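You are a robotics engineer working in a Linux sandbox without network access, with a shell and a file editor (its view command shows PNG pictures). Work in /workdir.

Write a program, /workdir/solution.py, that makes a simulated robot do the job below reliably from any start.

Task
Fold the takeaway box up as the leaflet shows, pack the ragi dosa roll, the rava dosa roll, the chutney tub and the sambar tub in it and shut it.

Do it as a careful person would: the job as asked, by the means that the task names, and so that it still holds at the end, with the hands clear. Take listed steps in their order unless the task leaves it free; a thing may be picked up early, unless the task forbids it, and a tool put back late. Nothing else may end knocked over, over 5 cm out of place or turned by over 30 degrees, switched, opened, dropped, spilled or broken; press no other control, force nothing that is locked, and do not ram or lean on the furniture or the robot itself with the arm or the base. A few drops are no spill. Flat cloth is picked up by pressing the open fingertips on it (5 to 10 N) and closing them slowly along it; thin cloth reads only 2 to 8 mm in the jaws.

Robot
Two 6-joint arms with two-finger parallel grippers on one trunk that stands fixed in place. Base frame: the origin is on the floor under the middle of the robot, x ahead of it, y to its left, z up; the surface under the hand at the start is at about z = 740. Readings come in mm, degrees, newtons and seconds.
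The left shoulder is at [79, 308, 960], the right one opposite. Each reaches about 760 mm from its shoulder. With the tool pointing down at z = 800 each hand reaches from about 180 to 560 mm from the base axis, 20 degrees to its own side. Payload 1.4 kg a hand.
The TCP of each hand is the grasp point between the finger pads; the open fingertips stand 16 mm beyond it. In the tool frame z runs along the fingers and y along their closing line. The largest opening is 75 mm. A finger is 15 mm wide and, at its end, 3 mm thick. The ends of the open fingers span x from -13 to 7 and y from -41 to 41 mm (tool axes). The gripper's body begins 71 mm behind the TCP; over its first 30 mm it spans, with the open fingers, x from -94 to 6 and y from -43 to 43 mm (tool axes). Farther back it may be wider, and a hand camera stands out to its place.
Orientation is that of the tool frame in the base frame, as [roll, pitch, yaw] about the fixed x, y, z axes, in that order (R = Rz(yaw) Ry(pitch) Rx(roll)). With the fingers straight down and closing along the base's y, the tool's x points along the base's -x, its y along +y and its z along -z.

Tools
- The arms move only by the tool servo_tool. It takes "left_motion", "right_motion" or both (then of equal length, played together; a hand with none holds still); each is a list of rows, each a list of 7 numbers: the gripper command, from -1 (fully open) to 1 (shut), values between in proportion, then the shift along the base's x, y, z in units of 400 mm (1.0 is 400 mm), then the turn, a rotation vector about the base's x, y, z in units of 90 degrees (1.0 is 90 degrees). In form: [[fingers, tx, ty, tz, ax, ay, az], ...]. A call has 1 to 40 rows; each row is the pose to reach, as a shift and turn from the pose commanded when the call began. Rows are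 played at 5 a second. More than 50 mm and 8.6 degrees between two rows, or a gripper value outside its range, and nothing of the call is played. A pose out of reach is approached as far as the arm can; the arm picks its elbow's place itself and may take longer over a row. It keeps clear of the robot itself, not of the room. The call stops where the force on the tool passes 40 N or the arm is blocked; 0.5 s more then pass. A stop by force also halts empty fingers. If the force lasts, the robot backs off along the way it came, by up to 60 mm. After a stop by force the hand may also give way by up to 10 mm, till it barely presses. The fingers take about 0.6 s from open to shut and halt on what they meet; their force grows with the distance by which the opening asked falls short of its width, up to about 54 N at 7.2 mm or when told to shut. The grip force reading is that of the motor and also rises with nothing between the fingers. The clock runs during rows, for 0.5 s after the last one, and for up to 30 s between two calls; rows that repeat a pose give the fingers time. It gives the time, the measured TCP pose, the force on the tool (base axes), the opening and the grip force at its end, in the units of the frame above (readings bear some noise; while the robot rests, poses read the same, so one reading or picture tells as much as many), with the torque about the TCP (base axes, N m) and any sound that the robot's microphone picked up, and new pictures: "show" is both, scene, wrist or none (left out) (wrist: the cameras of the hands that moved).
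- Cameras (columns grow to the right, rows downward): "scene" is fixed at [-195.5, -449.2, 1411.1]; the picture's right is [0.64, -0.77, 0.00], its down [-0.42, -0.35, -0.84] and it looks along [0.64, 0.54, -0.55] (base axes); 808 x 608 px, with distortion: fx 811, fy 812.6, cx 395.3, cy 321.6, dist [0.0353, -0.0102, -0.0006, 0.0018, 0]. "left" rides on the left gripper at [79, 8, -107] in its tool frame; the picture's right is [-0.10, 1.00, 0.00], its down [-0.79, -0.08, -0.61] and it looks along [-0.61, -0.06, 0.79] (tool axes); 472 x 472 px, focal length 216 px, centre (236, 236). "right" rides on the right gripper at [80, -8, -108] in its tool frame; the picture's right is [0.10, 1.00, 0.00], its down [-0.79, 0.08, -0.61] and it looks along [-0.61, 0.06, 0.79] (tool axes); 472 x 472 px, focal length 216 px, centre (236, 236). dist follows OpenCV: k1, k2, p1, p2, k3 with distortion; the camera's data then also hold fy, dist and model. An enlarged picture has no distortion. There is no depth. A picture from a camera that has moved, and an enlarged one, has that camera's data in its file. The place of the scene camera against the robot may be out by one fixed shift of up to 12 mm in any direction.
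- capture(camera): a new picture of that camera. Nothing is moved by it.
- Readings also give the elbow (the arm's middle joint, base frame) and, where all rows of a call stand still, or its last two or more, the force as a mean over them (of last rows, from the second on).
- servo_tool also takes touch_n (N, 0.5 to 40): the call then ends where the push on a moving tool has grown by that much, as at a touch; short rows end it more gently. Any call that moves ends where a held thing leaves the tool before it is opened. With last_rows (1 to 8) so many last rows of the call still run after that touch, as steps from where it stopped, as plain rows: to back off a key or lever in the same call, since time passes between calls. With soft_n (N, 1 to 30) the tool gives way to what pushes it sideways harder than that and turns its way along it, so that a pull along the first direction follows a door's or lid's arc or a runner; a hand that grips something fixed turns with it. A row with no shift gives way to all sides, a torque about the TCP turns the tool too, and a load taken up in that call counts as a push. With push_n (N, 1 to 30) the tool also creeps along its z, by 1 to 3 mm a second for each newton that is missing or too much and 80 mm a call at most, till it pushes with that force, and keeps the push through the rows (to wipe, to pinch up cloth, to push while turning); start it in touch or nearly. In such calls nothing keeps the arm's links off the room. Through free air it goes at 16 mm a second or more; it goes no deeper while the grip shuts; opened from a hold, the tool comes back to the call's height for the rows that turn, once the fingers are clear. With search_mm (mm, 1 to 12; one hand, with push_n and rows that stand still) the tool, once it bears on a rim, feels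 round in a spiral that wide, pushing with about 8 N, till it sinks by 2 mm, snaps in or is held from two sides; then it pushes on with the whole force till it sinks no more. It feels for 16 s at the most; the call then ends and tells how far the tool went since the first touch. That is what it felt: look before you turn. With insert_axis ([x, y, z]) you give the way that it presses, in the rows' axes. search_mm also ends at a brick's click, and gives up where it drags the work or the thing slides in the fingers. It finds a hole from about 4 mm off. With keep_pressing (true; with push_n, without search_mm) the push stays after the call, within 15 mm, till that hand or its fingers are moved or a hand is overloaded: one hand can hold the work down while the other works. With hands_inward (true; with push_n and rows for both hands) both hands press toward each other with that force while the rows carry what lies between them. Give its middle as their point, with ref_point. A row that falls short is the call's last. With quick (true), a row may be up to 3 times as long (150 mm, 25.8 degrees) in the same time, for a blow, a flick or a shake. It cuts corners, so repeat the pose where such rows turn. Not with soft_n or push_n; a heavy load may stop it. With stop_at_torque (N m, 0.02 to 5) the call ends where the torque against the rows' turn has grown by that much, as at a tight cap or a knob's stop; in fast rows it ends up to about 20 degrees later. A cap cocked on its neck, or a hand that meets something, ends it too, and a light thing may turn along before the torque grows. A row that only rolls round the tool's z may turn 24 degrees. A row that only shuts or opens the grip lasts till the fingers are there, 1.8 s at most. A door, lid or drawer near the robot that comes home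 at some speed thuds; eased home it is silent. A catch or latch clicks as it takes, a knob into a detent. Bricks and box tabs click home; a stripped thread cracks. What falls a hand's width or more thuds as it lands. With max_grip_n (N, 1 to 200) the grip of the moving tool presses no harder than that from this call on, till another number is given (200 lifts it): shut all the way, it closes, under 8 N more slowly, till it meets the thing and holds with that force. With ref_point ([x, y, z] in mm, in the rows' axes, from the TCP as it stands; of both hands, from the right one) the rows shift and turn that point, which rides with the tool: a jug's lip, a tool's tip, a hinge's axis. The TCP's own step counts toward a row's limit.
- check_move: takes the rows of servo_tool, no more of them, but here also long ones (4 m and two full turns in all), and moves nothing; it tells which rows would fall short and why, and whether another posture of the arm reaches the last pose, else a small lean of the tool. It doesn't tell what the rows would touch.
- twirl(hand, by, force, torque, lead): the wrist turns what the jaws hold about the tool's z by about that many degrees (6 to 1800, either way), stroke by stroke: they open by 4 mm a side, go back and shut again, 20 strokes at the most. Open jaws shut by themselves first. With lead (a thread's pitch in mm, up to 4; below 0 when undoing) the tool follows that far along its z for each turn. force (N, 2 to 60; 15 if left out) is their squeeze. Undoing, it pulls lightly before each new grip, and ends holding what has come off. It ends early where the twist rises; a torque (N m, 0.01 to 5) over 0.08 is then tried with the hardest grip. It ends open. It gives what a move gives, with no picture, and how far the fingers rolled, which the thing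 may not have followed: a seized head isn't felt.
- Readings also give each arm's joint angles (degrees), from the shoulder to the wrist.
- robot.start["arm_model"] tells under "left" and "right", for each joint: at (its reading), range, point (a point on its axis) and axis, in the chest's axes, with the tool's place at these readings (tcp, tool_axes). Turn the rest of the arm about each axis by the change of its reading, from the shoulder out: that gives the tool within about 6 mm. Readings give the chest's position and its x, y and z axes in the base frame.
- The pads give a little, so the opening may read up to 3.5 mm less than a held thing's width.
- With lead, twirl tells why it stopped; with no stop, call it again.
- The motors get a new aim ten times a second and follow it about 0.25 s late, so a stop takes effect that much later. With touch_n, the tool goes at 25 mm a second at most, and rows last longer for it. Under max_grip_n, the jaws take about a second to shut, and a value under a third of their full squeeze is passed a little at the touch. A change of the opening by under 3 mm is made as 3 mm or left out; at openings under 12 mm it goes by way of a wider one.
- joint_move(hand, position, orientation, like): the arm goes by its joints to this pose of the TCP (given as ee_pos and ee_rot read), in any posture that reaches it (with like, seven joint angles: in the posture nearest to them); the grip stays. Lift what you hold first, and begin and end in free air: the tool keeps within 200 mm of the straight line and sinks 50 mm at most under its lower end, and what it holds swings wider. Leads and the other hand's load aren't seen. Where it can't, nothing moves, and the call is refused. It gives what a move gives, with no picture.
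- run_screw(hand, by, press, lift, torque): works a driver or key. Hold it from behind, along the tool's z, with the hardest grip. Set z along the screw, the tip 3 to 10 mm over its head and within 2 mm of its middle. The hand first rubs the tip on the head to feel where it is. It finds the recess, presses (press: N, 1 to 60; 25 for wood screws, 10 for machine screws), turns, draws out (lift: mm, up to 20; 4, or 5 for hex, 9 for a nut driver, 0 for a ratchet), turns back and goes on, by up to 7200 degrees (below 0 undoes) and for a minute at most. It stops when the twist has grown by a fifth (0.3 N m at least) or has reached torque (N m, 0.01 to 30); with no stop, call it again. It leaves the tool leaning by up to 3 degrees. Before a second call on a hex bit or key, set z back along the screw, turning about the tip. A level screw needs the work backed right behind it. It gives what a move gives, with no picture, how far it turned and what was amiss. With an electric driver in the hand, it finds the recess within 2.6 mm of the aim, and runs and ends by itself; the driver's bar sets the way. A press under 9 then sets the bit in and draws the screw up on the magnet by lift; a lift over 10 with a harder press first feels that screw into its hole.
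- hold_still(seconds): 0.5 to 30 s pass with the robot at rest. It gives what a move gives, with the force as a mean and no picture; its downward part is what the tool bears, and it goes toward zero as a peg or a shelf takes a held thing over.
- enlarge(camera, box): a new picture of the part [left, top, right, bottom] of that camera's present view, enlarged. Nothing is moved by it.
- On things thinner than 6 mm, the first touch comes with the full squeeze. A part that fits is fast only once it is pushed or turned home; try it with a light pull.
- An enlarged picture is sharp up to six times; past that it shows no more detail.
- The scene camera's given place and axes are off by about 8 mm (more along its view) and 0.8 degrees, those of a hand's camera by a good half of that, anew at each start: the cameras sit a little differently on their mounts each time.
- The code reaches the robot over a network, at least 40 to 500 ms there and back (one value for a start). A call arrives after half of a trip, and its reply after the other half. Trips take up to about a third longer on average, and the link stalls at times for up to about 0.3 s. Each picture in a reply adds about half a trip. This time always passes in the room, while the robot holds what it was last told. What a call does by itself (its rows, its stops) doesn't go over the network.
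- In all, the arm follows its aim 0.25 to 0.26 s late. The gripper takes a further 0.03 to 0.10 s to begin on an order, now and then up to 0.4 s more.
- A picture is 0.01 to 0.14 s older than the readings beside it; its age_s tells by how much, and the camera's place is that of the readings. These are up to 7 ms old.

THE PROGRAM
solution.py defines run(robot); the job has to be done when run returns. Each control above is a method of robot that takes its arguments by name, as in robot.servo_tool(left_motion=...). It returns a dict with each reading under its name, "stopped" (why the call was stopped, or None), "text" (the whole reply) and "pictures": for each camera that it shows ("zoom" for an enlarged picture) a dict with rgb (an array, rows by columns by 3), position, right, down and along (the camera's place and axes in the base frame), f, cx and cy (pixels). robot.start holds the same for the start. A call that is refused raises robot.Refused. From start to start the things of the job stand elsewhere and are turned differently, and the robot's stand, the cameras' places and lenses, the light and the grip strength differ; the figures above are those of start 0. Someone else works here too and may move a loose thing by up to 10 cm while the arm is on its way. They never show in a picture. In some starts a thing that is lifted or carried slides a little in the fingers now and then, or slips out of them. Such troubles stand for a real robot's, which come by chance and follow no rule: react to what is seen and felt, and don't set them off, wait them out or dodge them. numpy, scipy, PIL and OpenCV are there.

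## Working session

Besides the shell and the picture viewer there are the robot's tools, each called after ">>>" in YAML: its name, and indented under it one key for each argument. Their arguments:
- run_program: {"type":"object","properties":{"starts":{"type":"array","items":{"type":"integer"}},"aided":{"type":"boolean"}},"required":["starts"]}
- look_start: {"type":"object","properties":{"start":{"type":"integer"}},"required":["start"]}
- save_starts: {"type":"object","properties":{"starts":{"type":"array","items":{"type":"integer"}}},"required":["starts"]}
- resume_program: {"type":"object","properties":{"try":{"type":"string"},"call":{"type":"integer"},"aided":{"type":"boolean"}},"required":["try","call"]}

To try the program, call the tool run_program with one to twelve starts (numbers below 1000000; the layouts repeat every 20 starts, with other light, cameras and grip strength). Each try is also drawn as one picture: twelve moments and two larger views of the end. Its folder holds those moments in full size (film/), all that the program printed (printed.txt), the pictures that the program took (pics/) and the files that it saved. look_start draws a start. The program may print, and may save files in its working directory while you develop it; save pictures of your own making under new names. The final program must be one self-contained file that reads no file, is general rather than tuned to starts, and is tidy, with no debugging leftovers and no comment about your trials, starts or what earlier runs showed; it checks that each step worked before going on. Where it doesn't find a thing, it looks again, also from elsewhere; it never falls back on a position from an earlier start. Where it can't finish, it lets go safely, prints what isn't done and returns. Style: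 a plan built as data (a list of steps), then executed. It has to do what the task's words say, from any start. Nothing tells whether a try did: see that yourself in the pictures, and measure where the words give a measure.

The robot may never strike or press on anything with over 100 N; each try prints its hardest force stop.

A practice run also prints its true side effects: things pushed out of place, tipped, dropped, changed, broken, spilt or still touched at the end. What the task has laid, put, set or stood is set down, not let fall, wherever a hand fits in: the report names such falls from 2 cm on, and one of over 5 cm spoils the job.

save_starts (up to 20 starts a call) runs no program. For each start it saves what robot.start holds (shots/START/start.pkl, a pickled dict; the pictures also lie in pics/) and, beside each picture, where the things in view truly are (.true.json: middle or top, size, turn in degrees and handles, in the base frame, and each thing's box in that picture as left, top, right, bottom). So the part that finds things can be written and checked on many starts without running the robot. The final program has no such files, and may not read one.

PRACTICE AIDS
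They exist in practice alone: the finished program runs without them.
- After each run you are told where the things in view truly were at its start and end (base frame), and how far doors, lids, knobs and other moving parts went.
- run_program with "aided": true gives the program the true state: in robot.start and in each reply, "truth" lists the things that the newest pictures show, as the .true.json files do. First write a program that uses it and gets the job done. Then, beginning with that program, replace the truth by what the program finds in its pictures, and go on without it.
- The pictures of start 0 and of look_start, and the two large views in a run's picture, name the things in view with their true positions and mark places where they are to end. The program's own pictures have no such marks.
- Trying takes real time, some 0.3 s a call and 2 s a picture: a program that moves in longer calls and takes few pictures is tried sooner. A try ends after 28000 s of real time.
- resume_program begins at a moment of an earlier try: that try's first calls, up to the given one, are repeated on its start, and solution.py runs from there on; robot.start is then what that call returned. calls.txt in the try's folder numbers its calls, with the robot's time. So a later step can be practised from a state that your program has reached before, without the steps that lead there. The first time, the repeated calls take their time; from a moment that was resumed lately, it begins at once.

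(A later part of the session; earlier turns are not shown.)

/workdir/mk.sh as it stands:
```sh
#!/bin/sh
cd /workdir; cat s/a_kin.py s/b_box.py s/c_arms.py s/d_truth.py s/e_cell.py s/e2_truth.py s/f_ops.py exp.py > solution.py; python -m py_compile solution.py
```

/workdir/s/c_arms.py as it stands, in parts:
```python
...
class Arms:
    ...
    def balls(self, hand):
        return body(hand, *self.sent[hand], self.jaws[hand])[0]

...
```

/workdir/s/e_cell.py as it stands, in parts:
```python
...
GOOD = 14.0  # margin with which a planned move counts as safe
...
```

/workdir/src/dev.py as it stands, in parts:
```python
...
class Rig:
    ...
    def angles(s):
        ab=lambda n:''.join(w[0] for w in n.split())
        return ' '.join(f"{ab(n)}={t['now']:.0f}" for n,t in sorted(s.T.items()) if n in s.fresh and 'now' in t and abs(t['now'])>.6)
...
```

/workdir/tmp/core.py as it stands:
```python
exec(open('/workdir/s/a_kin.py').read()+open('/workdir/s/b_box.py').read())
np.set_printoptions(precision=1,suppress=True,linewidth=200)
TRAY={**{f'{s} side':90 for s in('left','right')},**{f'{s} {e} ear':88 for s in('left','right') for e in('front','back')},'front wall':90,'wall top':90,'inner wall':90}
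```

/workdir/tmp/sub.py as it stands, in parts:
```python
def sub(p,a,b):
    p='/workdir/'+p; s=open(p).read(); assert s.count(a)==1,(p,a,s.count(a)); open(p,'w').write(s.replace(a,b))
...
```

```bash
cd /workdir && cat s/f_ops.py
```

```text
# ----------------------------------------------------------- moving the box

def glide(box, goal):
    """Evenly spaced (x, y, yaw) from where the box stands to a goal."""
    change = np.array([*(goal[:2] - box.origin[:2]), wrap(goal[2] - box.yaw)])
    count = int(max(norm(change[:2]) / 18, abs(change[2]) / 5)) + 2
    return np.array([*box.origin[:2], box.yaw]) + np.linspace(0, 1, count)[:, None] * change


class Carry:
    """Slide the box over the table by one of its standing walls."""

    def __init__(self, cell, box, goal):
        self.cell, self.goal = cell, goal
        walls = [(f"{side} side", v) for side in SIDES.values() for v in (0, -35, 35) if box.angles[f"{side} side"] > 65]
        if box.angles["inner wall"] > 80:
            walls += [("front wall", u) for u in (0, -35, 35)]
        motion = [box.change_to(box.moved(*pose))[::-1] for pose in glide(box, goal)]
        self.grip = WallGrip(cell, box, HANDS, walls, motion)
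        self.margin = self.grip.margin

    def run(self):
        cell, grip = self.cell, self.grip
        grip.take()
        changes = [cell.box.change_to(cell.box.moved(*pose)) for pose in glide(cell.box, self.goal)]
        cell.arms.go(grip.hand, *((spin @ grip.tip + shift + UP, spin @ grip.R) for shift, spin in changes), rest=1)
        cell.box = cell.box.moved(*self.goal)
        grip.let_go()


class Drag:
    """Slide the flat blank over the table under the fingertips; it cannot be turned this way."""
    WEIGHT = 12.0

    def __init__(self, cell, box, goal):
        self.cell, self.shift = cell, np.array([*(goal[:2] - box.origin[:2]), 0])
        self.tip = box.at(0, 60, CARD)
        R, lean = fan((0, 15, 28))
        options = []
        for hand in HANDS:
            margin = np.minimum.reduce([body(hand, self.tip + offset + UP * z, R, 0)[1]
                                        for offset in (0, self.shift) for z in (-10, 90)])
            score = np.minimum(margin, 40) - 0.5 * lean
            options.append((score.max(), margin[np.argmax(score)], hand, R[np.argmax(score)]))
        _, self.margin, self.hand, self.R = max(options, key=lambda option: option[0])

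    def run(self):
        cell, arms, hand = self.cell, self.cell.arms, self.hand
        cell.travel(hand, self.tip + UP * 90, self.R, 0)
        cell.confirm(hand)
        arms.go(hand, (self.tip + UP * 8,), step=20)
        arms.go(hand, pushing(hand, self.tip - UP * 2, self.R, -5 * UP), step=5, rest=1)
        start = arms.pose(hand)[0]
        force = self.WEIGHT * (0.45 * unit(self.shift) - UP)
        shares = np.linspace(0, 1, int(norm(self.shift) / 14) + 2)
        arms.go(hand, pushing(hand, start, self.R, -self.WEIGHT * UP),
                *(pushing(hand, start + self.shift * k, self.R, force) for k in shares), step=15, rest=1)
        end = arms.pose(hand)[0]
        cell.box = cell.box.moved(*(cell.box.origin + end - start)[:2], cell.box.yaw)
        arms.go(hand, (end, self.R), (end + UP * 10,), (end + UP * 90,), step=16)


def arrange(cell, plan, wanted):
    """Plan a piece of work, after bringing the box as near to a wanted (x, y, yaw) as suits it."""
    for attempt in range(4):
        box = cell.box
        flat = max(box.angles["left side"], box.angles["right side"]) < 65
        here = np.array([*box.origin[:2], box.yaw])
        yaws = [box.yaw] if flat else wanted[2] + np.arange(-40, 41, 10)
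        poses = np.array(list(itertools.product(wanted[0] + np.arange(-80, 121, 20),
                                                wanted[1] + np.arange(-240, 241, 20), yaws)))
        room = cell.free(box, poses)
        least = min(15, cell.free(box, [here])[0] - 2)
        poses = np.vstack([here, poses[room > max(least, 8)]])
        cost = np.hypot(norm((poses - wanted)[:, :2] * [1.5, 1]), 3 * wrap(poses[:, 2] - wanted[2]))
        cost[0] -= 60 + 100 * attempt
        best = (0, None, None)
        for index in np.argsort(cost)[:160]:
            work = plan(box.moved(*poses[index]))
            margin, shift = work.margin + (4 if index == 0 else 0), None
            if index and margin > best[0]:
                if cell.free(box, glide(box, poses[index])).min() < min(least, 6):
                    continue
                shift = (Drag if flat else Carry)(cell, box, poses[index])
                margin = min(margin, shift.margin + 6)
            if margin > best[0]:
                best = (margin, work, shift)
            if margin >= GOOD:
                break
        _, work, shift = best
        note("arrange", type(work).__name__, here, best[0], shift and poses[index])
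        if work is None:
            break
        cell.park()
        if shift is None:
            return work
        shift.run()
        cell.survey()
    raise Trouble("there is no place for the box where the hands can do this")


# ----------------------------------------------------------------- folding

class SideFold:
    """Pry a side wall off the table by its edge and press it right over, so that it springs back upright."""
    KEY_ROWS = [(-62, 90, 8, OPEN, 0, 0), (-62, 0, 8, OPEN, 0, 0), (-52, 0, 8, OPEN, 13, 0), (-30, 35, 8, OPEN, 9, 0),
                (0, 45, 8, 40, 6, 0), (46, 15, 8, 25, 4, -20)]

    def __init__(self, cell, box, s):
        self.cell, self.s, self.name, self.margin = cell, s, f"{SIDES[s]} side", -100.0
        tree, options = cell.tree(), []
        for hand, v, camera in itertools.product(HANDS, (0, -25, 25, -50, 50), (1, -1)):
            lane = Lane(cell, hand, box.at(s * SIDE_U, v), -s * box.U, camera)
            work, margin = lane.judge(self.KEY_ROWS, tree)
            on_table = lane.point(-75, 0)[0] - cell.table_edge
            options.append((min(margin, on_table + 10), v, lane, work))
        for margin, v, lane, work in sorted(options, key=lambda option: -min(option[0], 40))[:6]:
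            if margin <= max(self.margin, 0):
                continue
            holder = OTHER[lane.hand]
            toward = np.sign((SHOULDER[holder] - box.origin) @ box.V)
            spots = [(s * u, v + toward * dv) for u, dv in ((0, 30), (0, 42), (-12, 42), (0, 54)) if abs(v + toward * dv) < 85]
            hold = Hold(cell, box, holder, spots, work, 20, push=lane.inward * 8)
            if min(margin, hold.margin) > self.margin:
                self.margin, self.lane, self.hold, self.v = min(margin, hold.margin), lane, hold, v
            if self.margin > 28:
                break

    def press_edge(self, angle, push):
        """Bring the pad against the wall's edge; tells where that edge is."""
        lane = self.lane
        height, down = max(WALL * sin(angle) - 9, 0), -2 * (angle < 10)
        lane.put(-WALL * cos(angle) - 12, height + 3, 8, OPEN, step=14)
        lane.put(-WALL * cos(angle), height, 8, OPEN, (3, down))
        for share in (0.55, 1):
            lane.put(lane.where()[0], height, 8, OPEN, (push * share, down), step=14)
        if lane.where()[0] > 16 - WALL * cos(angle):
            self.back_off()
            raise Trouble("the finger rode over the wall's edge")
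        return lane.where()[0]

    def back_off(self):
        x, z = self.lane.where()
        self.lane.stroke([(x, z + 3, 8, OPEN, 0, 0), (-67, max(z + 3, 20), 8, OPEN, 0, 0)], step=20)

    def pry(self):
        """A brisk lift by friction, after which the edge stays clear of the table."""
        x = self.press_edge(0, 13)
        rows = [(x + WALL * (1 - cos(a)), WALL * sin(a), 8, OPEN, 13, lift) for a, lift in ((5, 3), (13, 3), (22, 2), (30, 1))]
        self.lane.stroke(rows + rows[-1:] + [(x, 27, 8, OPEN, 0, 0), (-66, 22, 8, OPEN, 0, 0)], step=22)

    def lift(self, start):
        """Carry the edge up by friction till the wall is steep enough to be pushed."""
        lane = self.lane
        x = self.press_edge(start, 12)
        for before, angle in itertools.pairwise([start] + [a for a in (25, 42) if a > start]):
            lane.put(lane.where()[0] + WALL * (cos(before) - cos(angle)), WALL * sin(angle) - 8, 8, OPEN, (12, 0))
            if lane.where()[0] > x + WALL * (cos(start) - cos(angle)) + 28:
                self.back_off()
                raise Trouble("the finger slipped off the wall's edge")

    def run(self):
        cell, lane = self.cell, self.lane
        self.hold.down()
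        cell.travel(lane.hand, *lane.pose(-62, 90, 8, OPEN), OPEN)
        cell.confirm(lane.hand)
        lane.crease, lane.inward, lane.hold = cell.box.at(self.s * SIDE_U, self.v), -self.s * cell.box.U, self.hold
        lane.feel_table(-64, 8, OPEN)
        angle = cell.box.angles[self.name]
        if angle < 7:
            self.pry()
            angle = 9
        if angle < 42:
            self.lift(angle)
        for a in (55, 75, 95, 112, 126):
            lane.track(-44 * cos(a) - 1.5, 44 * sin(a), 8, OPEN if a < 80 else 40, (0, -4), (9, 2))
        for x, z in ((36, 33), (43, 26), (46, 19), (46, 14), (46, 14)):
            lane.track(x, z, 8, 25, (2, -20), (4, 0))
        for a in (150, 125, 105, 88):
            lane.put(-45 * cos(a) - 3, 45 * sin(a) + 2, 8, 25)
        lane.put(-12, 46, 8, 45)
        lane.put(-12, 90, 8, 45, step=25)
        self.hold.off()
        cell.box = cell.box.folded({self.name: 90, **{f"{SIDES[self.s]} {end} ear": -40 for end in ENDS.values()}})


class GripFold:
    """Grip a panel, turn it far over its crease, bring it back to square and let go."""

    def __init__(self, cell, box, name, goal, grips, schedules, spots, weight):
        """grips: (point, tool axes) on the flat panel; schedules: first and last angles of the other creases."""
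        self.cell, self.name, self.margin = cell, name, -100.0
        start, clutter, options = box.angles[name], cell.tree(), []
        for schedule, ahead in itertools.product(schedules, (0, 14)):
            angles = np.r_[np.arange(start + ahead, goal - 4, 8), goal]
            states = [{other: first + (last - first) * k for other, (first, last) in schedule.items()} | {name: angle}
                      for angle, k in zip(angles, np.linspace(0, 1, len(angles)))]
            frames = self.frames(box, states)
            for hand, grip in itertools.product(HANDS, grips):
                tips, R = self.poses(frames, grip)
                balls, margin = body(hand, tips, R, CARD)
                before, ready = body(hand, tips[0] - np.outer((0, 50), R[0, :, 2]), R[[0, 0]], 48)
                margin = np.minimum.accumulate(np.minimum(margin + 8, 2 * clearance(balls, clutter)))
                count = np.sum(margin > GOOD)
                if ready.min() > 4 and count > 2 and angles[count - 2] > min(start + 60, goal - 13):
                    least = min(margin[count - 1], ready.min() + 10)
                    score = angles[count - 1] + min(least, 30) - 0.3 * ahead
                    options.append((score, least, hand, grip, states[:count], np.concatenate([balls[:count:2], before])))
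        for _, margin, hand, grip, states, work in sorted(options, key=lambda option: -option[0])[:5]:
            hold = Hold(cell, box, OTHER[hand], spots, work, weight, [box.folded(states[1]), box.folded(states[-1])])
            if min(margin, hold.margin) > self.margin:
                self.margin, self.hand, self.grip, self.states, self.hold = min(margin, hold.margin), hand, grip, states, hold
            if self.margin >= GOOD:
                break

    def frames(self, box, states):
        """The panel as it stands now, turned as in the first state; then the panel in each state."""
        frames = [box.folded(state).frame(self.name) for state in states]
        return [(*box.frame(self.name), frames[0][1])] + [(shift, axes, axes) for shift, axes in frames]

    @staticmethod
    def poses(frames, grip):
        shifts, axes, facing = map(np.array, zip(*frames))
        return shifts + axes[..., :2] @ grip[0], facing @ grip[1]

    def way(self, states):
        return list(zip(*self.poses(self.frames(self.cell.box, states), self.grip)))

    def run(self):
        cell, arms, hand, name = self.cell, self.cell.arms, self.hand, self.name
        self.hold.down()
        tip, R = self.way(self.states)[0]
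        cell.travel(hand, tip - 50 * R[:, 2], R, 48)
        cell.confirm(hand)
        over, first, *way = self.way(self.states)
        arms.go(hand, over, (None, None, 16), first, step=18, rest=1)
        arms.go(hand, (None, None, 0), rest=3)
        if not 0.8 < arms.width(hand) < 7:
            raise Trouble(f"the {name} is not in the jaws")
        note(name, hand, self.states[0], self.states[-1], self.margin, cell.angles())
        arms.go(hand, *way, step=15, rest=8)
        note("  top", arms.width(hand), cell.angles())
        settled = max(0.62 * (self.states[-1][name] - 12), self.states[0][name])
        back = [state for state in self.states[::-1] if state[name] > settled + 3]
        back.append({**(back or self.states)[-1], name: settled})
        way = self.way(back)[1:]
        arms.go(hand, *way, step=15)
        arms.go(hand, (None, None, 30), rest=3)
        tip, R = way[-1]
        arms.go(hand, (tip - 55 * R[:, 2],), step=20)
        self.hold.off()
        cell.box = cell.box.folded({name: settled})


def ear_fold(cell, box, s, t):
    down = np.array([-s, 0.0, 0])
    grips = [(np.array([s * (SIDE_U + 32), t * (EAR_V + 40 + 4 * camera)]), aim(down, np.array([0, t * camera, 0.0])))
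             for camera in (1, -1)]
    spots = [(s * u, t * v) for u, v in ((0, -20), (-25, -20), (0, -50), (-30, -50), (-40, 30))]
    return GripFold(cell, box, f"{SIDES[s]} {ENDS[t]} ear", 163, grips, [{f"{SIDES[s]} side": (90, 90)}], spots, 12)


def wing_fold(cell, box, s):
    out, down = np.array([s, 0.0, 0]), np.array([0, -1.0, 0])
    grips = [(np.array([s * (WING_U + 33), 296.0]), aim(mix(down, -out, slant), out)) for slant in (18, 28)]
    schedules = [{"back wall": (a0, a1), "lid": (b0, b1)}
                 for a0, a1, b0, b1 in ((62, 76, 38, 40), (70, 82, 38, 40), (56, 66, 36, 40))]
    spots = [(-s * u, v) for u, v in ((40, -30), (55, -50), (20, -55), (55, 0))]
    return GripFold(cell, box, f"{SIDES[s]} lid wing", 160, grips, schedules, spots, 16)


def flap_fold(cell, box):
    grips = [(np.array([20 * camera, FLAP_V + 22]), aim(np.array([0, -1.0, 0]), np.array([camera, 0, 0.0])))
             for camera in (1, -1)]
    schedules = [{"back wall": (a0, a1), "lid": (b0, b1)}
                 for a0, a1, b0, b1 in ((70, 42, 42, 32), (60, 42, 42, 32), (78, 42, 42, 32))]
    spots = [(u, v) for u in (-55, 55) for v in (-50, 0, 50)]
    return GripFold(cell, box, "lid flap", 125, grips, schedules, spots, 14)


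class FrontFold:
    """Raise the front wall, roll the inner wall over the ears and press its tabs home."""
    KEY_ROWS = [(-135, 60, 50, 0, 0, 0), (-135, 8, 50, 0, 0, 0), (-60, 24, 50, 0, 6, 0), (-3, 48, 35, 0, 6, 0),
                (-30, 45, 35, 52, 4, -6), (0, 22, 0, 30, 8, -8), (0, 11, 0, 30, 8, -15), (3, 54, 0, 0, 0, -22)]

    def __init__(self, cell, box):
        self.cell, self.margin = cell, -100.0
        tree = cell.tree()
        tipped = turn(box.U, -2.5)
        raised = [(np.eye(3), 0 * UP), (tipped, box.origin - tipped @ box.origin + UP * 24)]
        for hand, u, camera in itertools.product(HANDS, (0, -20, 20), (1, -1)):
            lane = Lane(cell, hand, box.at(u, -END_V), box.V, camera)
            work, margin = lane.judge(self.KEY_ROWS, tree)
            margin = min(margin, 30 - abs(u) / 4)
            if margin <= max(self.margin, 0):
                continue
            hold = Hold(cell, box, OTHER[hand], [(u, v) for v in (20, 35, 50, 65)], work, 18, push=box.V * 6)
            walls = [(f"{side} side", v) for side in SIDES.values() for v in (-30, 10)]
            grip = WallGrip(cell, box, [OTHER[hand]], walls, raised, work[:3])
            if min(margin, hold.margin, grip.margin) > self.margin:
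                self.margin, self.lane, self.u = min(margin, hold.margin, grip.margin), lane, u
                self.hold, self.grip = hold, grip

    def get_under(self):
        """The other hand lifts the box by a side, so that the finger can slip under the front."""
        cell, lane, grip = self.cell, self.lane, self.grip
        lane.put(-135, 9, 50, 0, step=20)
        grip.take()
        tipped = turn(cell.box.U, -2.5) @ grip.R
        cell.arms.go(grip.hand, (grip.tip + UP * 24, tipped), step=8, rest=1)
        for x, z in ((-100, 9), (-90, 12), (-82, 20)):
            lane.put(x, z, 50, 0, step=12)
        cell.arms.go(grip.hand, (grip.tip + UP * 8, tipped), step=8)
        grip.let_go()

    def run(self):
        cell, lane = self.cell, self.lane
        cell.travel(lane.hand, *lane.pose(-135, 60, 50, 0), 0)
        cell.confirm(lane.hand)
        lane.crease, lane.inward = cell.box.at(self.u, -END_V), cell.box.V
        self.get_under()
        self.hold.down()
        lane.crease, lane.inward, lane.hold = cell.box.at(self.u, -END_V), cell.box.V, self.hold
        for x, z, lean in ((-72, 22, 50), (-60, 22, 50), (-48, 24, 50), (-39, 29, 47), (-29, 36, 43), (-19, 41, 38),
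                           (-11, 45, 35), (-7, 48, 35)):
            lane.track(x, z, lean, 0, (2, -2), (9, 6))
        for x, z, lean, width in ((-8, 64, 35, 0), (0, 82, 35, 20), (10, 83, 35, 52), (20, 78, 35, 52), (28, 68, 33, 52),
                                  (32, 57, 30, 52), (32, 46, 26, 50), (28, 36, 21, 43)):
            lane.track(x, z, lean, width, (0, -9), (4, 1), finger=1)
        for z, lean, width in ((22, 14, 36), (22, 4, 31), (16, 0, 30), (11, 0, 30), (11, 0, 30)):
            lane.track(-3, z, lean, width, (5, -22), (7, -4), rest=1)
        for width in (22, 14, 0, 0):
            lane.put(-2, lane.where()[1], 0, width, (4, -3), rest=2)
        if cell.arms.width(lane.hand) > 12:
            raise Trouble("the inner wall does not go down")
        top = lane.where()[0] + cell.arms.width(lane.hand) / 2
        lane.put(top - 11, 13, 0, 22, rest=2)
        lane.put(top - 11, 75, 0, 22, step=20)
        lane.put(top, 75, 0, 0, rest=2)
        lane.put(top, 53, 0, 0)
        for push in (5, 12, 20, 24):
            lane.put(top, max(lane.where()[1], 48), 0, 0, (0, -push), rest=2)
        lane.put(top, 60, 0, 0)
        lane.put(top, 100, 0, 0, step=25)
        note("sounds", cell.arms.sounds)
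        self.hold.off()
        cell.box = cell.box.folded({"front wall": 90, "wall top": 90, "inner wall": 90,
                                    "left front ear": 90, "right front ear": 90})


class BackFold:
    """Push the lid up and over, which raises the back wall and creases the lid's hinge."""
    RAISING = [(-(215 - 0.35 * a) * cos(a) - 2, (215 - 0.35 * a) * sin(a), 55 if a < 80 else 48)
               for a in (20, 35, 50, 62, 74, 86, 98, 110)] + [(78, 159, 45), (90, 149, 42)]
    CLOSING = [(s * sin(b) + 2, 56 + s * cos(b), lean) for b, s, lean in ((50, 120, 38), (58, 113, 34), (67, 106, 30))]

    def __init__(self, cell, box):
        self.cell, self.margin = cell, -100.0
        tree = cell.tree()
        rows = [(-305, 60, 55), (-305, 24, 55), *self.RAISING, *self.CLOSING]
        tipped, pivot = turn(box.U, 10), box.at(0, -END_V)
        motion = [(np.eye(3), 0 * UP), (tipped, pivot - tipped @ pivot)]
        for hand, u, camera in itertools.product(HANDS, (0, -25, 25), (1, -1)):
            lane = Lane(cell, hand, box.at(u, END_V), -box.V, camera)
            work, margin = lane.judge([(*row, 0, 2, 0) for row in rows], tree)
            margin = min(margin, 30 - abs(u) / 4)
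            if margin <= max(self.margin, 0):
                continue
            grip = WallGrip(cell, box, [OTHER[hand]], [("front wall", u)], motion, work[:10])
            if min(margin, grip.margin) > self.margin:
                self.margin, self.lane, self.grip, self.u = min(margin, grip.margin), lane, grip, u

    def run(self):
        cell, arms, lane, grip = self.cell, self.cell.arms, self.lane, self.grip
        grip.take()
        box = cell.box
        lane.crease, lane.inward = box.at(self.u, END_V), -box.V
        cell.travel(lane.hand, *lane.pose(-305, 60, 55, 0), 0)
        lane.put(-305, 24, 55, 0, step=20)
        tipped, pivot = turn(box.U, 10), box.at(0, -END_V)
        arms.go(grip.hand, (pivot + tipped @ (grip.tip - pivot), tipped @ grip.R), rest=2)
        lane.put(-250, 24, 55, 0, step=20)
        lane.put(-235, 50, 55, 0, step=20)
        arms.go(grip.hand, (grip.tip, grip.R), pushing(grip.hand, grip.tip, grip.R, -6 * UP), rest=1)
        for row in self.RAISING:
            lane.put(*row, 0, (2, 0), step=25)
        lane.put(*self.RAISING[-1], 0, (2, -4))
        arms.go(grip.hand, (grip.tip, grip.R))
        arms.go(grip.hand, (None, None, 44), rest=2)
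        away = grip.tip + UP * 42
        arms.go(grip.hand, (away - box.V * 12,), (away - box.V * 70,), step=15)
        for row in self.CLOSING:
            lane.put(*row, 0, (1, -3), step=15)
        lane.stroke([(*row, 0, 0, 0) for row in self.CLOSING[-2::-1] + self.RAISING[:-7:-1] + [(-150, 200, 55)]], step=40)
        cell.box = box.folded({"back wall": 40, "lid": 35})


# ----------------------------------------------------------------- packing

class Pack:
    """Take a roll or a tub and set it down at its place in the box."""

    def __init__(self, cell, name, places):
        """places: (u, v) in the box; a roll lies along v."""
        self.cell, self.name, self.margin = cell, name, -100.0
        box, thing = cell.box, cell.things[name]
        self.roll = "roll" in name
        self.opening, self.squeeze = (50, 4.5) if self.roll else (72, 9)
        across = thing.yaw + (np.array([0, 180]) if self.roll else np.arange(0, 360, 20))
        placed = box.yaw + (np.array([0, 180]) if self.roll else np.arange(0, 360, 30))
        across, placed, lean, cant = np.array(list(itertools.product(
            across, placed, (0, 12, -12, 24, -24, 36, -36, 46, -46), (0, 12, -12, 24, -24) if self.roll else (0,)))).T

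        def axes(closing):
            along = heading(closing + 90)
            return aim(mix(mix(-UP, heading(closing), cant), along, lean), along)

        R0, R1 = axes(across), axes(placed)
        height = np.maximum(overhang(R0) + 3 + 25 * np.abs(sin(cant)), 7)
        pick = np.array([*thing.centre[:2], thing.bottom]) + times(height, UP) + times(8 * np.tan(np.radians(np.abs(lean))), R0[..., 2] * [1, 1, 0])
        around = cKDTree(np.vstack([cell.clutter(name, "steel dosa platter"), box.points()]))
        inside = cKDTree(np.vstack([cell.clutter(name), box.points(without=("base",))]))
        best = -1e9
        for hand, (rank, (u, v)) in itertools.product(HANDS, enumerate(places)):
            offset = pick - [*thing.centre[:2], thing.bottom]
            put = box.at(u, v, CARD + 1) + np.einsum("nij,nkj,nk->ni", R1, R0, offset)
            margin = np.full(len(R0), 40.0)
            for tips, R, width, tree, lifts in ((pick, R0, self.opening, around, (0, 45)),
                                                (put, R1, thing.size[0] + 6, inside, (0, 35, 70))):
                for lift in lifts:
                    balls, room = body(hand, tips + UP * lift, R, width)
                    floor = (balls[:, :, 2] - RADII)[:, BEHIND > 25].min(axis=1) - cell.level
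                    margin = np.minimum.reduce([margin, room + 8, 3 * clearance(balls, tree) + 12, 3 * floor])
            score = np.minimum(margin, 24) - 0.15 * np.abs(lean) - 0.4 * np.abs(cant) - 3 * rank
            i = np.argmax(score)
            if score[i] > best:
                best, self.margin, self.hand, self.place = score[i], margin[i], hand, (u, v)
                self.pick, self.put, self.yaw = (pick[i], R0[i]), (put[i], R1[i]), box.yaw
                self.info = lean[i], cant[i]

    def run(self):
        cell, arms, hand, name = self.cell, self.cell.arms, self.hand, self.name
        thing, (tip, R) = cell.things[name], self.pick
        note("pack", name, hand, self.margin, self.info, self.place)
        cell.travel(hand, tip + UP * 45, R, self.opening)
        arms.go(hand, (tip,), step=12, rest=1)
        arms.go(hand, (None, None, 0), rest=8, max_grip_n=self.squeeze)
        held = arms.width(hand)
        note("  held", held, arms.reading[hand + "_finger_force"])
        if abs(held - thing.size[0]) > 8:
            raise Trouble(f"the {name} is not in the jaws")
        arms.go(hand, (tip + UP * 40,), step=12, carrying=True)
        del cell.things[name]
        tip, R = self.put
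        arms.travel(hand, tip + UP * 70, R, 0, cell.tree(cell.box), cell.level, load=22)
        cell.confirm(hand)
        arms.go(hand, (tip + UP * 12,), step=15, carrying=True)
        arms.go(hand, (tip,), step=5, rest=1, carrying=True)
        note("  at", arms.width(hand), arms.force(hand, tip))
        arms.go(hand, (None, None, held + 9), rest=4, max_grip_n=200)
        arms.go(hand, (tip + UP * 70,), step=15)
        cell.things[name] = Thing(cell.box.at(*self.place, CARD + thing.size[2] / 2), thing.size, self.yaw)


# ---------------------------------------------------------------- shutting

class Shut:
    def __init__(self, cell, box):
        self.cell, self.margin = cell, -100.0
        a, b = box.angles["back wall"], box.angles["lid"]
        self.rows = [self.row(a, b, 190, 18, -25), self.row(a, b, 160, 18, -25)] + [
            self.row(*state) for state in ((60, 40, 155, 10, -25), (75, 42, 150, 6, -22), (85, 46, 145, 3, -20), (90, 52, 140, 2, -15),
                                           (90, 60, 135, 2, -15), (90, 68, 130, 2, -15), (90, 74, 125, 2, -15))]
        for hand, camera in itertools.product(HANDS, (1, -1)):
            lane = Lane(cell, hand, box.at(0, END_V), -box.V, camera)
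            work, margin = lane.judge([(*row, 0, 2, 0) for row in self.rows], cell.tree())
            if margin > self.margin:
                self.margin, self.lane = margin, lane

    @staticmethod
    def row(a, b, along, off, lean):
        return (-WALL * cos(a) - along * cos(a + b) - off * sin(a + b),
                1.5 + WALL * sin(a) + along * sin(a + b) - off * cos(a + b), lean)

    def run(self):
        cell, lane = self.cell, self.lane
        x, z, lean = self.rows[0]
        cell.travel(lane.hand, *lane.pose(x + 10, z + 20, lean, 0), 0)
        cell.confirm(lane.hand)
        for row in self.rows:
            lane.put(*row, 0, step=15)
```

```bash
cd /workdir && cat tmp/sub.py tmp/fake.py tmp/lg.py; ls tmp runs | head -150
```

```text
def sub(p,a,b):
    p='/workdir/'+p; s=open(p).read(); assert s.count(a)==1,(p,a,s.count(a)); open(p,'w').write(s.replace(a,b))
def between(p,a,b,new):
    p='/workdir/'+p; s=open(p).read(); assert s.count(a)==1,(p,a,s.count(a)); i=s.index(a); j=s.index(b,i) if b else len(s); open(p,'w').write(s[:i]+new+s[j:])
"""offline dry run: ideal arms, box follows the program's expectations"""
import sys,pickle,time,json,glob,os
sys.path.insert(0,'/workdir/tmp')
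src=open('/workdir/solution.py').read(); G={}; exec(src,G); globals().update({k:v for k,v in G.items() if not k.startswith('__')})
os.chdir('/workdir')
from lay2 import truth
EARS={**{f'{s} side':90 for s in('left','right')},**{f'{s} {e} ear':88 for s in('left','right') for e in('front','back')}}
class Fake:
    class Refused(Exception): pass
    def __init__(s,i):
        s.start=pickle.load(open(f'shots/{i}/start.pkl','rb')); s.r=dict(s.start); s.T=truth(i); s.calls=0; s.start['truth']=list(s.T.values())
    def servo_tool(s,**k):
        r=dict(s.r); s.calls+=1
        for h in HANDS:
            m=k.get(h+'_motion')
            if not m: continue
            m=np.array(m); assert len(m)<=40
            P=np.vstack([[0,0,0],m[:,1:4]*400]); Rr=Rotation.from_rotvec(np.vstack([[0,0,0],m[:,4:]*np.pi/2]))
            assert norm(np.diff(P,axis=0)).max()<=50 and np.degrees((Rr[1:]*Rr[:-1].inv()).magnitude()).max()<=8.6
            R0=Rotation.from_euler('xyz',r[h+'_ee_rot'],degrees=True); Rs=(Rr*R0).as_matrix(); tips=r[h+'_ee_pos']+P+Rs@TIP
            mg=body(h,tips,Rs,0)[1][1:].min()
            if mg<-3: print('   LOW MARGIN',h,round(mg),tips[-1])
            r[h+'_ee_pos']=r[h+'_ee_pos']+P[-1]; r[h+'_ee_rot']=(Rr[-1]*R0).as_euler('xyz',degrees=True); r[h+'_width']=max({4.5:32,9:56}.get(k.get('max_grip_n'),2),(1-m[-1,0])*37.5)
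        r['t']+=len(m if m is not None else k['left_motion'])/5+.8; r['text']=''; r['stopped']=None; r.pop('truth',None); s.r=r; return r
def shot(s,cell,camera,tag):
    if cell.box is None:
        b=s.robot.T['takeaway box']; cell.box=Box(*b['centre'][:2],b['yaw'],740,eval(os.environ.get('ANG','{}')))
        for n,t in s.robot.T.items():
            if 'size' in t and 'takeaway' not in n: cell.things[n]=Thing(t['centre'],t['size'],t['yaw'])
G['Eyes'].shot=shot; G['trace']=lambda *a:0; G['SideFold'].lift=G['SideFold'].pry=lambda *a:True
G['Lane'].feel_table=lambda s,x,l,w:s.put(x,0,l,w)
if __name__=='__main__':
  for i in map(int,sys.argv[1:]):
    t=time.time(); f=Fake(i)
    try: G['run'](f)
    except G['Trouble'] as e: print('TROUBLE',e)
    print(i,'calls',f.calls,'cpu',round(time.time()-t))
import sys,pickle,glob
exec(open('/workdir/tmp/core.py').read()); exec(open('/workdir/s/c_arms.py').read())
d=glob.glob(f'/workdir/runs/{int(sys.argv[1]):03d}_*')[0]; L=pickle.load(open(d+'/log.pkl','rb'))
a,b=float(sys.argv[2]),float(sys.argv[3]); names=sys.argv[4:]
A=Arms.__new__(Arms); A.sent={}
for rows,r in L:
    A.reading=r
    for h in rows: A.sent[h]=rows[h][-1][:2]
    if not a<=r['t']<=b: continue
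    o=f"{r['t']:.0f}"
    for h in rows:
        p,R=A.pose(h); o+=f" {h[0]}{p.round().astype(int)} f{A.force(h,p).round().astype(int)} r{np.round(r[h+'_wrist_force']).astype(int)} w{r[h+'_width']:.0f}"
    T={t['name'].replace('takeaway box ',''):t for t in r.get('truth',[])}
    if 'takeaway box' in T: t=T['takeaway box']; o+=f" B{t['centre'][0]:.0f},{t['centre'][1]:.0f},{t['yaw']:.0f},{t['tilt']}"
    for n,t in T.items():
        ab=''.join(w[0] for w in n.split())
        if ab in names and 'now' in t: o+=f" {ab}{t['now']:.0f}"
    print(o,(r['stopped'] or '')[:50],r.get('heard',''))
runs:
002_start17
003_start4
004_start4
005_start4
006_start13
007_start13
008_start13
009_start13
010_start13
011_start13
012_start17
013_start13
014_start13
015_start13
016_start13
017_start4
018_start3
019_start3
020_start3
021_start5
022_start5
023_start5
024_start5
025_start5
026_start5
027_start5
028_start5
029_start5
030_start5
031_start5
032_start5
033_start5
034_start5
035_start5
036_start5
037_start5
038_start5
039_start5
040_start5
041_start5
042_start5
043_start5
044_start5
045_start5
046_start5
047_start5
048_start5
049_start5
050_start5
051_start5
052_start5
053_start5
054_start5

tmp:
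AB.pkl
all0.png
all1.png
ang.py
core.py
fa.py
fake.py
feas.py
fit.py
fitcol.py
fitcol2.py
fitcol3.py
fx.py
hl.py
lagf.py
lay.py
lay2.py
leaf.png
lg.py
m.png
m.py
ortho.png
ortho.py
sub.py
```

```bash
cd /workdir && python - <<'E'
import sys; sys.path.insert(0,'tmp')
from sub import *
sub('s/f_ops.py',"""                count = np.sum(margin > GOOD)
                if ready.min() > 4 and count > 2 and angles[count - 2] > min(start + 60, goal - 13):
                    least = min(margin[count - 1], ready.min() + 10)""","""                count = np.sum(margin > GOOD) - 1
                if ready.min() > 4 and count > 2 and angles[count - 1] > min(start + 60, goal - 13):
                    least = min(margin[count], ready.min() + 10)""")
sub('s/f_ops.py',"np.concatenate([balls[:count:2], before])","np.concatenate([balls[:count + 1:2], before])")
E
./mk.sh && ANG=EARS timeout 500 python tmp/fake.py 5
```

```text
t=11 [407.  28.] 161 rs=90 rfe=88 rbe=88 ls=90 lfe=88 lbe=88
arrange FrontFold [407.  28. 161.] 26 [390.  40. 180.]
t=35 [390.  40.] 180 rs=90 rfe=88 rbe=88 ls=90 lfe=88 lbe=88
arrange FrontFold [390.  40. 180.] 30 None
sounds []
t=122 [390.  40.] 180 fw=90 wt=90 iw=90 rs=90 rfe=90 rbe=88 ls=90 lfe=90 lbe=88
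arrange BackFold [390.  40. 180.] 22 None
t=173 [390.  40.] 180 fw=90 wt=90 iw=90 bw=40 l=35 rs=90 rfe=90 rbe=88 ls=90 lfe=90 lbe=88
arrange GripFold [390.  40. 180.] 18 [380.   0. 260.]
t=198 [380.   0.] 260 fw=90 wt=90 iw=90 bw=40 l=35 rs=90 rfe=90 rbe=88 ls=90 lfe=90 lbe=88
arrange GripFold [380.   0. 260.] 22 None
right lid wing right {'back wall': 56, 'lid': 36, 'right lid': 0} {'back wall': 65, 'lid': 40, 'right lid': 144} 18 
  top 2 
t=245 [380.   0.] 260 fw=90 wt=90 iw=90 bw=40 l=35 rs=90 rlw=82 rfe=90 rbe=88 ls=90 lfe=90 lbe=88
arrange GripFold [380.   0. 260.] 18 [360. -40. 280.]
t=267 [360. -40.] 280 fw=90 wt=90 iw=90 bw=40 l=35 rs=90 rlw=82 rfe=90 rbe=88 ls=90 lfe=90 lbe=88
arrange GripFold [360. -40. 280.] 22 None
left lid wing left {'back wall': 56, 'lid': 36, 'left lid ': 14} {'back wall': 65, 'lid': 40, 'left lid ': 142} 18 
  top 2 
t=313 [360. -40.] 280 fw=90 wt=90 iw=90 bw=40 l=35 rs=90 rlw=82 rfe=90 rbe=88 ls=90 llw=81 lfe=90 lbe=88
arrange GripFold [360. -40. 280.] 2 [420. -60. 260.]
t=336 [380.  60.] 260 fw=90 wt=90 iw=90 bw=40 l=35 rs=90 rlw=82 rfe=90 rbe=88 ls=90 llw=81 lfe=90 lbe=88
arrange GripFold [380.  60. 260.] 6 None
lid flap left {'back wall': 70, 'lid': 42, 'lid flap': 14} {'back wall': 50, 'lid': 35, 'lid flap': 94} 2 
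  top 2 
t=382 [380.  60.] 260 fw=90 wt=90 iw=90 bw=40 l=35 lf=51 rs=90 rlw=82 rfe=90 rbe=88 ls=90 llw=81 lfe=90 lbe=88
pack ragi dosa roll right 34 (np.float64(-12.0), np.float64(-12.0)) (np.float64(58.0), 0)
  held 32 0
  at 2 [-0.  0.  0.]
t=413 [380.  60.] 260 fw=90 wt=90 iw=90 bw=40 l=35 lf=51 rs=90 rlw=82 rfe=90 rbe=88 ls=90 llw=81 lfe=90 lbe=88
pack rava dosa roll right 25 (np.float64(-24.0), np.float64(-12.0)) (np.float64(12.0), 0)
  held 32 0
  at 2 [-0.  0.  0.]
t=449 [380.  60.] 260 fw=90 wt=90 iw=90 bw=40 l=35 lf=51 rs=90 rlw=82 rfe=90 rbe=88 ls=90 llw=81 lfe=90 lbe=88
pack chutney tub left 40 (np.float64(0.0), np.float64(0.0)) (np.float64(-45.0), 36)
  held 56 0
  at 2 [-0. -0.  0.]
t=489 [380.  60.] 260 fw=90 wt=90 iw=90 bw=40 l=35 lf=51 rs=90 rlw=82 rfe=90 rbe=88 ls=90 llw=81 lfe=90 lbe=88
pack sambar tub left 26 (np.float64(-36.0), np.float64(0.0)) (np.float64(-45.0), -36)
  held 56 0
  at 2 [-0.  0.  0.]
t=521 [380.  60.] 260 fw=90 wt=90 iw=90 bw=40 l=35 lf=51 rs=90 rlw=82 rfe=90 rbe=88 ls=90 llw=81 lfe=90 lbe=88
arrange Shut [380.  60. 260.] 21 [ 360. -120.  260.]
t=544 [ 360. -120.] 260 fw=90 wt=90 iw=90 bw=40 l=35 lf=51 rs=90 rlw=82 rfe=90 rbe=88 ls=90 llw=81 lfe=90 lbe=88
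arrange Shut [ 360. -120.  260.] 33 None

end
5 calls 256 cpu 319
```

>>> resume_program:
  try: "054_start5"
  call: 263
  aided: true

```text
start 5: the program ran to its end; ended at 683 s after 50 calls; force stops 1, the hardest at 40 N; side effects: dosa box is still touched; dosa box front is still touched; dosa box inner is still touched; picture: runs/055_start5/film.png
truly, at the start (base frame, mm): takeaway box middle [407.0, 28.0, 741.0], turned 161.0 degrees; ragi dosa roll middle [550.0, -489.0, 756.0], turned -71.0 degrees; takeaway box inside top [406.0, 26.0, 743.0], turned 161.0 degrees; rava dosa roll middle [568.0, -547.0, 756.0], turned -74.0 degrees; chutney tub middle [325.0, 354.0, 754.0], turned 168.0 degrees; sambar tub middle [636.0, 238.0, 754.0], turned 30.0 degrees; takeaway box lid middle [328.0, -200.0, 741.0], turned to 0.0 degrees (shut 90.0, open 0.0); takeaway box lid flap middle [290.0, -308.0, 741.0], turned to 0.0 degrees (shut 90.0, open 0.0); takeaway box left lid wing middle [428.0, -239.0, 741.0], turned to 0.0 degrees (shut 90.0, open 0.0); takeaway box right lid wing middle [224.0, -168.0, 741.0], turned to 0.0 degrees (shut 90.0, open 0.0); takeaway box back wall middle [366.0, -89.0, 741.0], turned to -0.0 degrees (shut 90.0, open 0.0); takeaway box left back ear middle [478.0, -127.0, 742.0], turned to 0.0 degrees (shut 90.0, open 0.0); takeaway box right back ear middle [255.0, -50.0, 742.0], turned to 0.0 degrees (shut 90.0, open 0.0); takeaway box right front ear middle [335.0, 182.0, 741.0], turned to 0.0 degrees (shut 90.0, open 0.0); takeaway box left side middle [518.0, -11.0, 741.0], turned to -0.0 degrees (shut 90.0, open 0.0); takeaway box right side middle [295.0, 66.0, 741.0], turned to -0.0 degrees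 (shut 90.0, open 0.0)
truly, at the end (base frame, mm): takeaway box middle [377.0, 6.0, 741.0], turned -180.0 degrees; ragi dosa roll middle [550.0, -489.0, 756.0], turned -71.0 degrees; takeaway box inside top [377.0, 5.0, 743.0], turned -180.0 degrees; rava dosa roll middle [568.0, -547.0, 756.0], turned -74.0 degrees; chutney tub middle [325.0, 354.0, 754.0], turned 168.0 degrees; sambar tub middle [636.0, 238.0, 754.0], turned 30.0 degrees; takeaway box inner wall middle [377.0, 85.0, 770.0], turned to 57.4 degrees (shut 90.0, open 0.0); takeaway box front wall middle [376.0, 103.0, 768.0], turned to 90.1 degrees (shut 90.0, open 0.0); takeaway box wall top middle [377.0, 99.0, 794.0], turned to 97.1 degrees (shut 90.0, open 0.0); takeaway box left front ear middle [439.0, 100.0, 768.0], turned to 89.7 degrees (shut 90.0, open 0.0); takeaway box right front ear middle [314.0, 99.0, 768.0], turned to 89.7 degrees (shut 90.0, open 0.0); takeaway box right back ear middle [315.0, -87.0, 768.0], turned to 90.5 degrees (shut 90.0, open 0.0); takeaway box left back ear middle [439.0, -87.0, 768.0], turned to 88.4 degrees (shut 90.0, open 0.0); takeaway box back wall middle [377.0, -117.0, 741.0], turned to 0.0 degrees (shut 90.0, open 0.0); takeaway box right side middle [285.0, 6.0, 768.0], turned to 90.0 degrees (shut 90.0, open 0.0); takeaway box left side middle [468.0, 7.0, 768.0], turned to 90.0 degrees (shut 90.0, open 0.0)
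truly, parts that move: takeaway box lid turns from 90 (shut) to 0 (open) degrees: 0 at the start, -0.2 to 0 on the way, -0.1 at the end; takeaway box lid flap turns from 90 (shut) to 0 (open) degrees: 0 at the start, 0 to 0 on the way, 0 at the end; takeaway box left lid wing turns from 90 (shut) to 0 (open) degrees: 0 at the start, 0 to 0.1 on the way, 0.1 at the end; takeaway box right lid wing turns from 90 (shut) to 0 (open) degrees: 0 at the start, 0 to 0 on the way, 0 at the end; takeaway box back wall turns from 90 (shut) to 0 (open) degrees: -0 at the start, -2 to 2.3 on the way, 0 at the end; takeaway box left back ear turns from 90 (shut) to 0 (open) degrees: 0 at the start, -78.3 to 159.6 on the way, 88.4 at the end; takeaway box right back ear turns from 90 (shut) to 0 (open) degrees: 0 at the start, -78.8 to 163.4 on the way, 90.5 at the end; takeaway box right front ear turns from 90 (shut) to 0 (open) degrees: 0 at the start, -75.5 to 162.1 on the way, 89.7 at the end
t=610 [376.  24.] -180 rs=90 rfe=90 rbe=91 ls=89 lfe=88 lbe=89
arrange FrontFold [ 376.   24. -180.] 32 None
     |-136,9 F2,-1:0/-0/-0 |-102,8 F2,-1:1/0/0 |-93,9 F2,-0:4/1/1 |-86,16 F2,1:7/4/3 |-77,20 F7,-1:5/24/17 |-57,22 F4,1:17/26/11 |-51,24 F8,-2:24/24/8 |-37,29 F5,0:40/14/5 |-28,37 F4,0:53/12/4 |-19,39 F3,2:62/12/4 |-12,44 F2,3:73/12/4 |-7,48 F2,3:80/12/4 |-7,64 F2,2:79/12/4 |2,82 F1,2:84/13/4 |10,85 F2,-1:89/16/6 |20,79 F3,-2:90/26/11 |29,71 F4,-5:90/45/15 |34,58 F3,-5:90/73/14 |36,49 F1,-5:90/93/13 |36,41 F-1,-7:89/98/24 |5,22 F2,-4:90/98/33 |6,21 F3,-3:90/97/47 |5,16 F3,-3:90/97/53 |5,13 F3,-7:90/97/56
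TROUBLE stopped in row 2 (right hand): the force on the tool passed its limit at 40 N (the readings are from after the stop); the commanded pose is now the me
end
```

```bash
cd /workdir && python tmp/lg.py 55 610 690 fw wt iw
```

```text
610 r[ 291 -401  899] f[0 0 2] r[ 3 -1  1] w75 B376,24,-180,0 iw-0 wt-0 fw0  
614 l[377 256 801] f[ 0 -2 -1] r[-3 -2  1] w0 B376,24,-180,0 iw-0 wt-0 fw0  
616 l[378 257 749] f[ 0 -2 -1] r[-4 -2  2] w0 B376,24,-180,0 iw-0 wt-0 fw0  
620 r[286  12 834] f[-1  0  0] r[2 3 1] w44 B376,24,-180,0 iw-0 wt-0 fw0  
622 r[285  13 770] f[0 0 0] r[-1 -2  1] w44 B376,24,-180,0 iw-0 wt-0 fw0  
624 r[284  14 770] f[ 0  0 -1] r[0 0 2] w2 B382,27,-178,0 iw0 wt0 fw0  
626 r[286  13 792] f[-1  1  2] r[ 2  3 -1] w2 B382,28,-178,4 iw0 wt0 fw0  
628 l[378 223 748] f[ 0 -2 -1] r[ 3  3 -2] w0 B381,24,-179,4 iw0 wt0 fw1  
629 l[379 214 749] f[ 0 -2  0] r[ 4  3 -3] w0 B379,16,-179,4 iw1 wt1 fw4  
630 l[380 207 756] f[-1 -2  1] r[ 2  3 -5] w0 B377,10,-180,5 iw3 wt4 fw7  
632 r[280   1 780] f[ 1  3 -3] r[-2 -5  1] w2 B378,11,-180,1 iw4 wt5 fw9  
633 r[286  11 778] f[ 0  1 -1] r[1 2 0] w32 B378,7,-180,4 iw2 wt2 fw3  
635 r[286  10 841] f[0 0 2] r[-1 -1 -2] w32 B377,7,-180,4 iw2 wt2 fw3  
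640 r[376 -26 833] f[0 0 1] r[ 2  2 -1] w0 B377,6,-180,4 iw2 wt2 fw2  
642 r[377 -26 753] f[ 0  1 -1] r[0 1 1] w0 B377,5,-180,3 iw2 wt2 fw3  
644 r[376 -25 747] f[  1   3 -13] r[-1 -2 16] w0 B377,5,-180,0 iw4 wt5 fw10  
646 r[375 -26 746] f[  0   0 -17] r[ 2  0 21] w0 B377,5,-180,0 iw4 wt5 fw10  
647 l[379 180 760] f[ 0 -7 -1] r[2 8 2] w0 r[375 -26 746] f[  0   1 -19] r[ 2 -2 23] w0 B377,5,-180,0 iw17 wt24 fw5  
648 l[378 160 762] f[ 0 -4  1] r[1 4 0] w0 r[376 -26 747] f[  0   4 -18] r[ 1 -7 23] w0 B377,4,-180,0 iw11 wt26 fw17  
650 l[378 154 764] f[ 0 -8 -2] r[ 4 12  0] w0 r[376 -26 747] f[  0   2 -18] r[ 1 -3 23] w0 B377,4,-180,0 iw8 wt24 fw24  
651 l[378 139 769] f[ 0 -5  0] r[ 2  7 -2] w0 r[376 -26 747] f[  0   5 -18] r[ 2 -5 26] w0 B377,4,-180,0 wt14 iw5 fw40  
653 l[378 130 777] f[ 0 -4  0] r[1 6 0] w0 r[376 -26 746] f[  0   3 -18] r[ 1 -3 24] w0 B377,4,-180,0 wt12 iw4 fw53  
654 l[378 122 779] f[ 0 -3  2] r[-3  4  0] w0 r[376 -26 747] f[  0   2 -18] r[ 1 -4 24] w0 B377,4,-180,0 wt12 iw4 fw62  
655 l[378 114 784] f[ 0 -2  3] r[-1  3 -3] w0 r[375 -26 747] f[  0   2 -18] r[ 1 -2 23] w0 B377,4,-180,0 wt12 iw4 fw73  
656 l[378 109 788] f[ 0 -2  3] r[ 2  2 -4] w0 r[375 -26 747] f[  0   1 -18] r[ 1 -2 23] w0 B377,4,-180,0 wt12 iw4 fw80  
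658 l[379 110 804] f[ 0 -2  2] r[ 1  1 -4] w0 r[376 -26 747] f[  0   1 -18] r[ 1 -4 23] w0 B377,4,-180,0 iw4 wt12 fw79  
659 l[379 109 817] f[ 0 -1  2] r[-1  1 -2] w20 r[376 -26 747] f[  0   1 -18] r[-1 -2 23] w0 B377,4,-180,0 iw4 wt13 fw84  
660 l[379 113 810] f[ 0 -2 -1] r[-2  1  2] w52 r[375 -26 747] f[  0   0 -18] r[ 1 -2 23] w0 B377,4,-180,0 iw6 wt16 fw89  
662 l[378 103 804] f[ 0 -2 -2] r[-3  3  4] w52 r[376 -26 747] f[  0   1 -18] r[ 2 -4 24] w0 B377,4,-180,0 wt26 iw11 fw90  
663 l[378  95 797] f[ 0 -3 -5] r[-1  4  4] w52 r[375 -26 746] f[  0   1 -18] r[ 1 -2 24] w0 B377,4,-180,0 wt45 iw15 fw90  
665 l[378  91 785] f[ 0 -2 -5] r[-2  3  5] w52 r[376 -26 746] f[  0   2 -18] r[ 1 -3 25] w0 B377,4,-180,0 wt73 fw90 iw14  
666 l[378  89 777] f[ 0 -1 -5] r[-2  2  7] w49 r[376 -26 747] f[  0   2 -18] r[ 0 -4 23] w0 B377,4,-180,0 wt93 fw90 iw13  
667 l[378  87 772] f[ 0  1 -7] r[0 1 8] w43 r[375 -27 746] f[  0   1 -18] r[-1 -2 24] w0 B377,4,-180,0 wt98 fw89 iw24  
672 l[377  80 767] f[ 0 -2 -4] r[-2  3  8] w36 r[374 -27 745] f[  0   2 -16] r[ 1 -4 26] w0 B377,4,-180,0 wt98 iw33 fw90  
672 l[377  80 767] f[ 0 -2 -4] r[-2  3  8] w36 r[374 -27 745] f[  0   2 -16] r[ 1 -4 26] w0 B377,4,-180,0 wt98 iw33 fw90  
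676 l[377  81 763] f[ 1 -3 -3] r[2 2 4] w30 r[372 -27 744] f[  0   2 -16] r[ 3 -6 28] w0 B377,4,-180,0 iw47 fw90 wt97  
676 l[377  81 763] f[ 1 -3 -3] r[2 2 4] w30 r[372 -27 744] f[  0   2 -16] r[ 3 -6 28] w0 B377,4,-180,0 iw47 fw90 wt97  
680 l[377  82 756] f[ 1 -3 -3] r[-2  4  6] w30 r[371 -28 740] f[  0   1 -13] r[ 1 -5 30] w0 B377,5,-180,0 iw53 fw90 wt97  
680 l[377  82 756] f[ 1 -3 -3] r[-2  4  6] w30 r[371 -28 740] f[  0   1 -13] r[ 1 -5 30] w0 B377,5,-180,0 iw53 fw90 wt97  
681 l[377  82 754] f[ 0 -3 -6] r[0 3 7] w30 r[370 -27 740] f[  0   2 -17] r[ 3 -7 37] w0 B377,5,-180,0 iw56 fw90 wt97  
682 l[376  85 752] f[ 1 -4 -7] r[ 2  0 -1] w30 r[378 -19 751] f[  0   6 -29] r[-1 -4 15] w0 B377,6,-180,0 iw57 fw90 wt97 stopped in row 2 (right hand): the force on the to 
```

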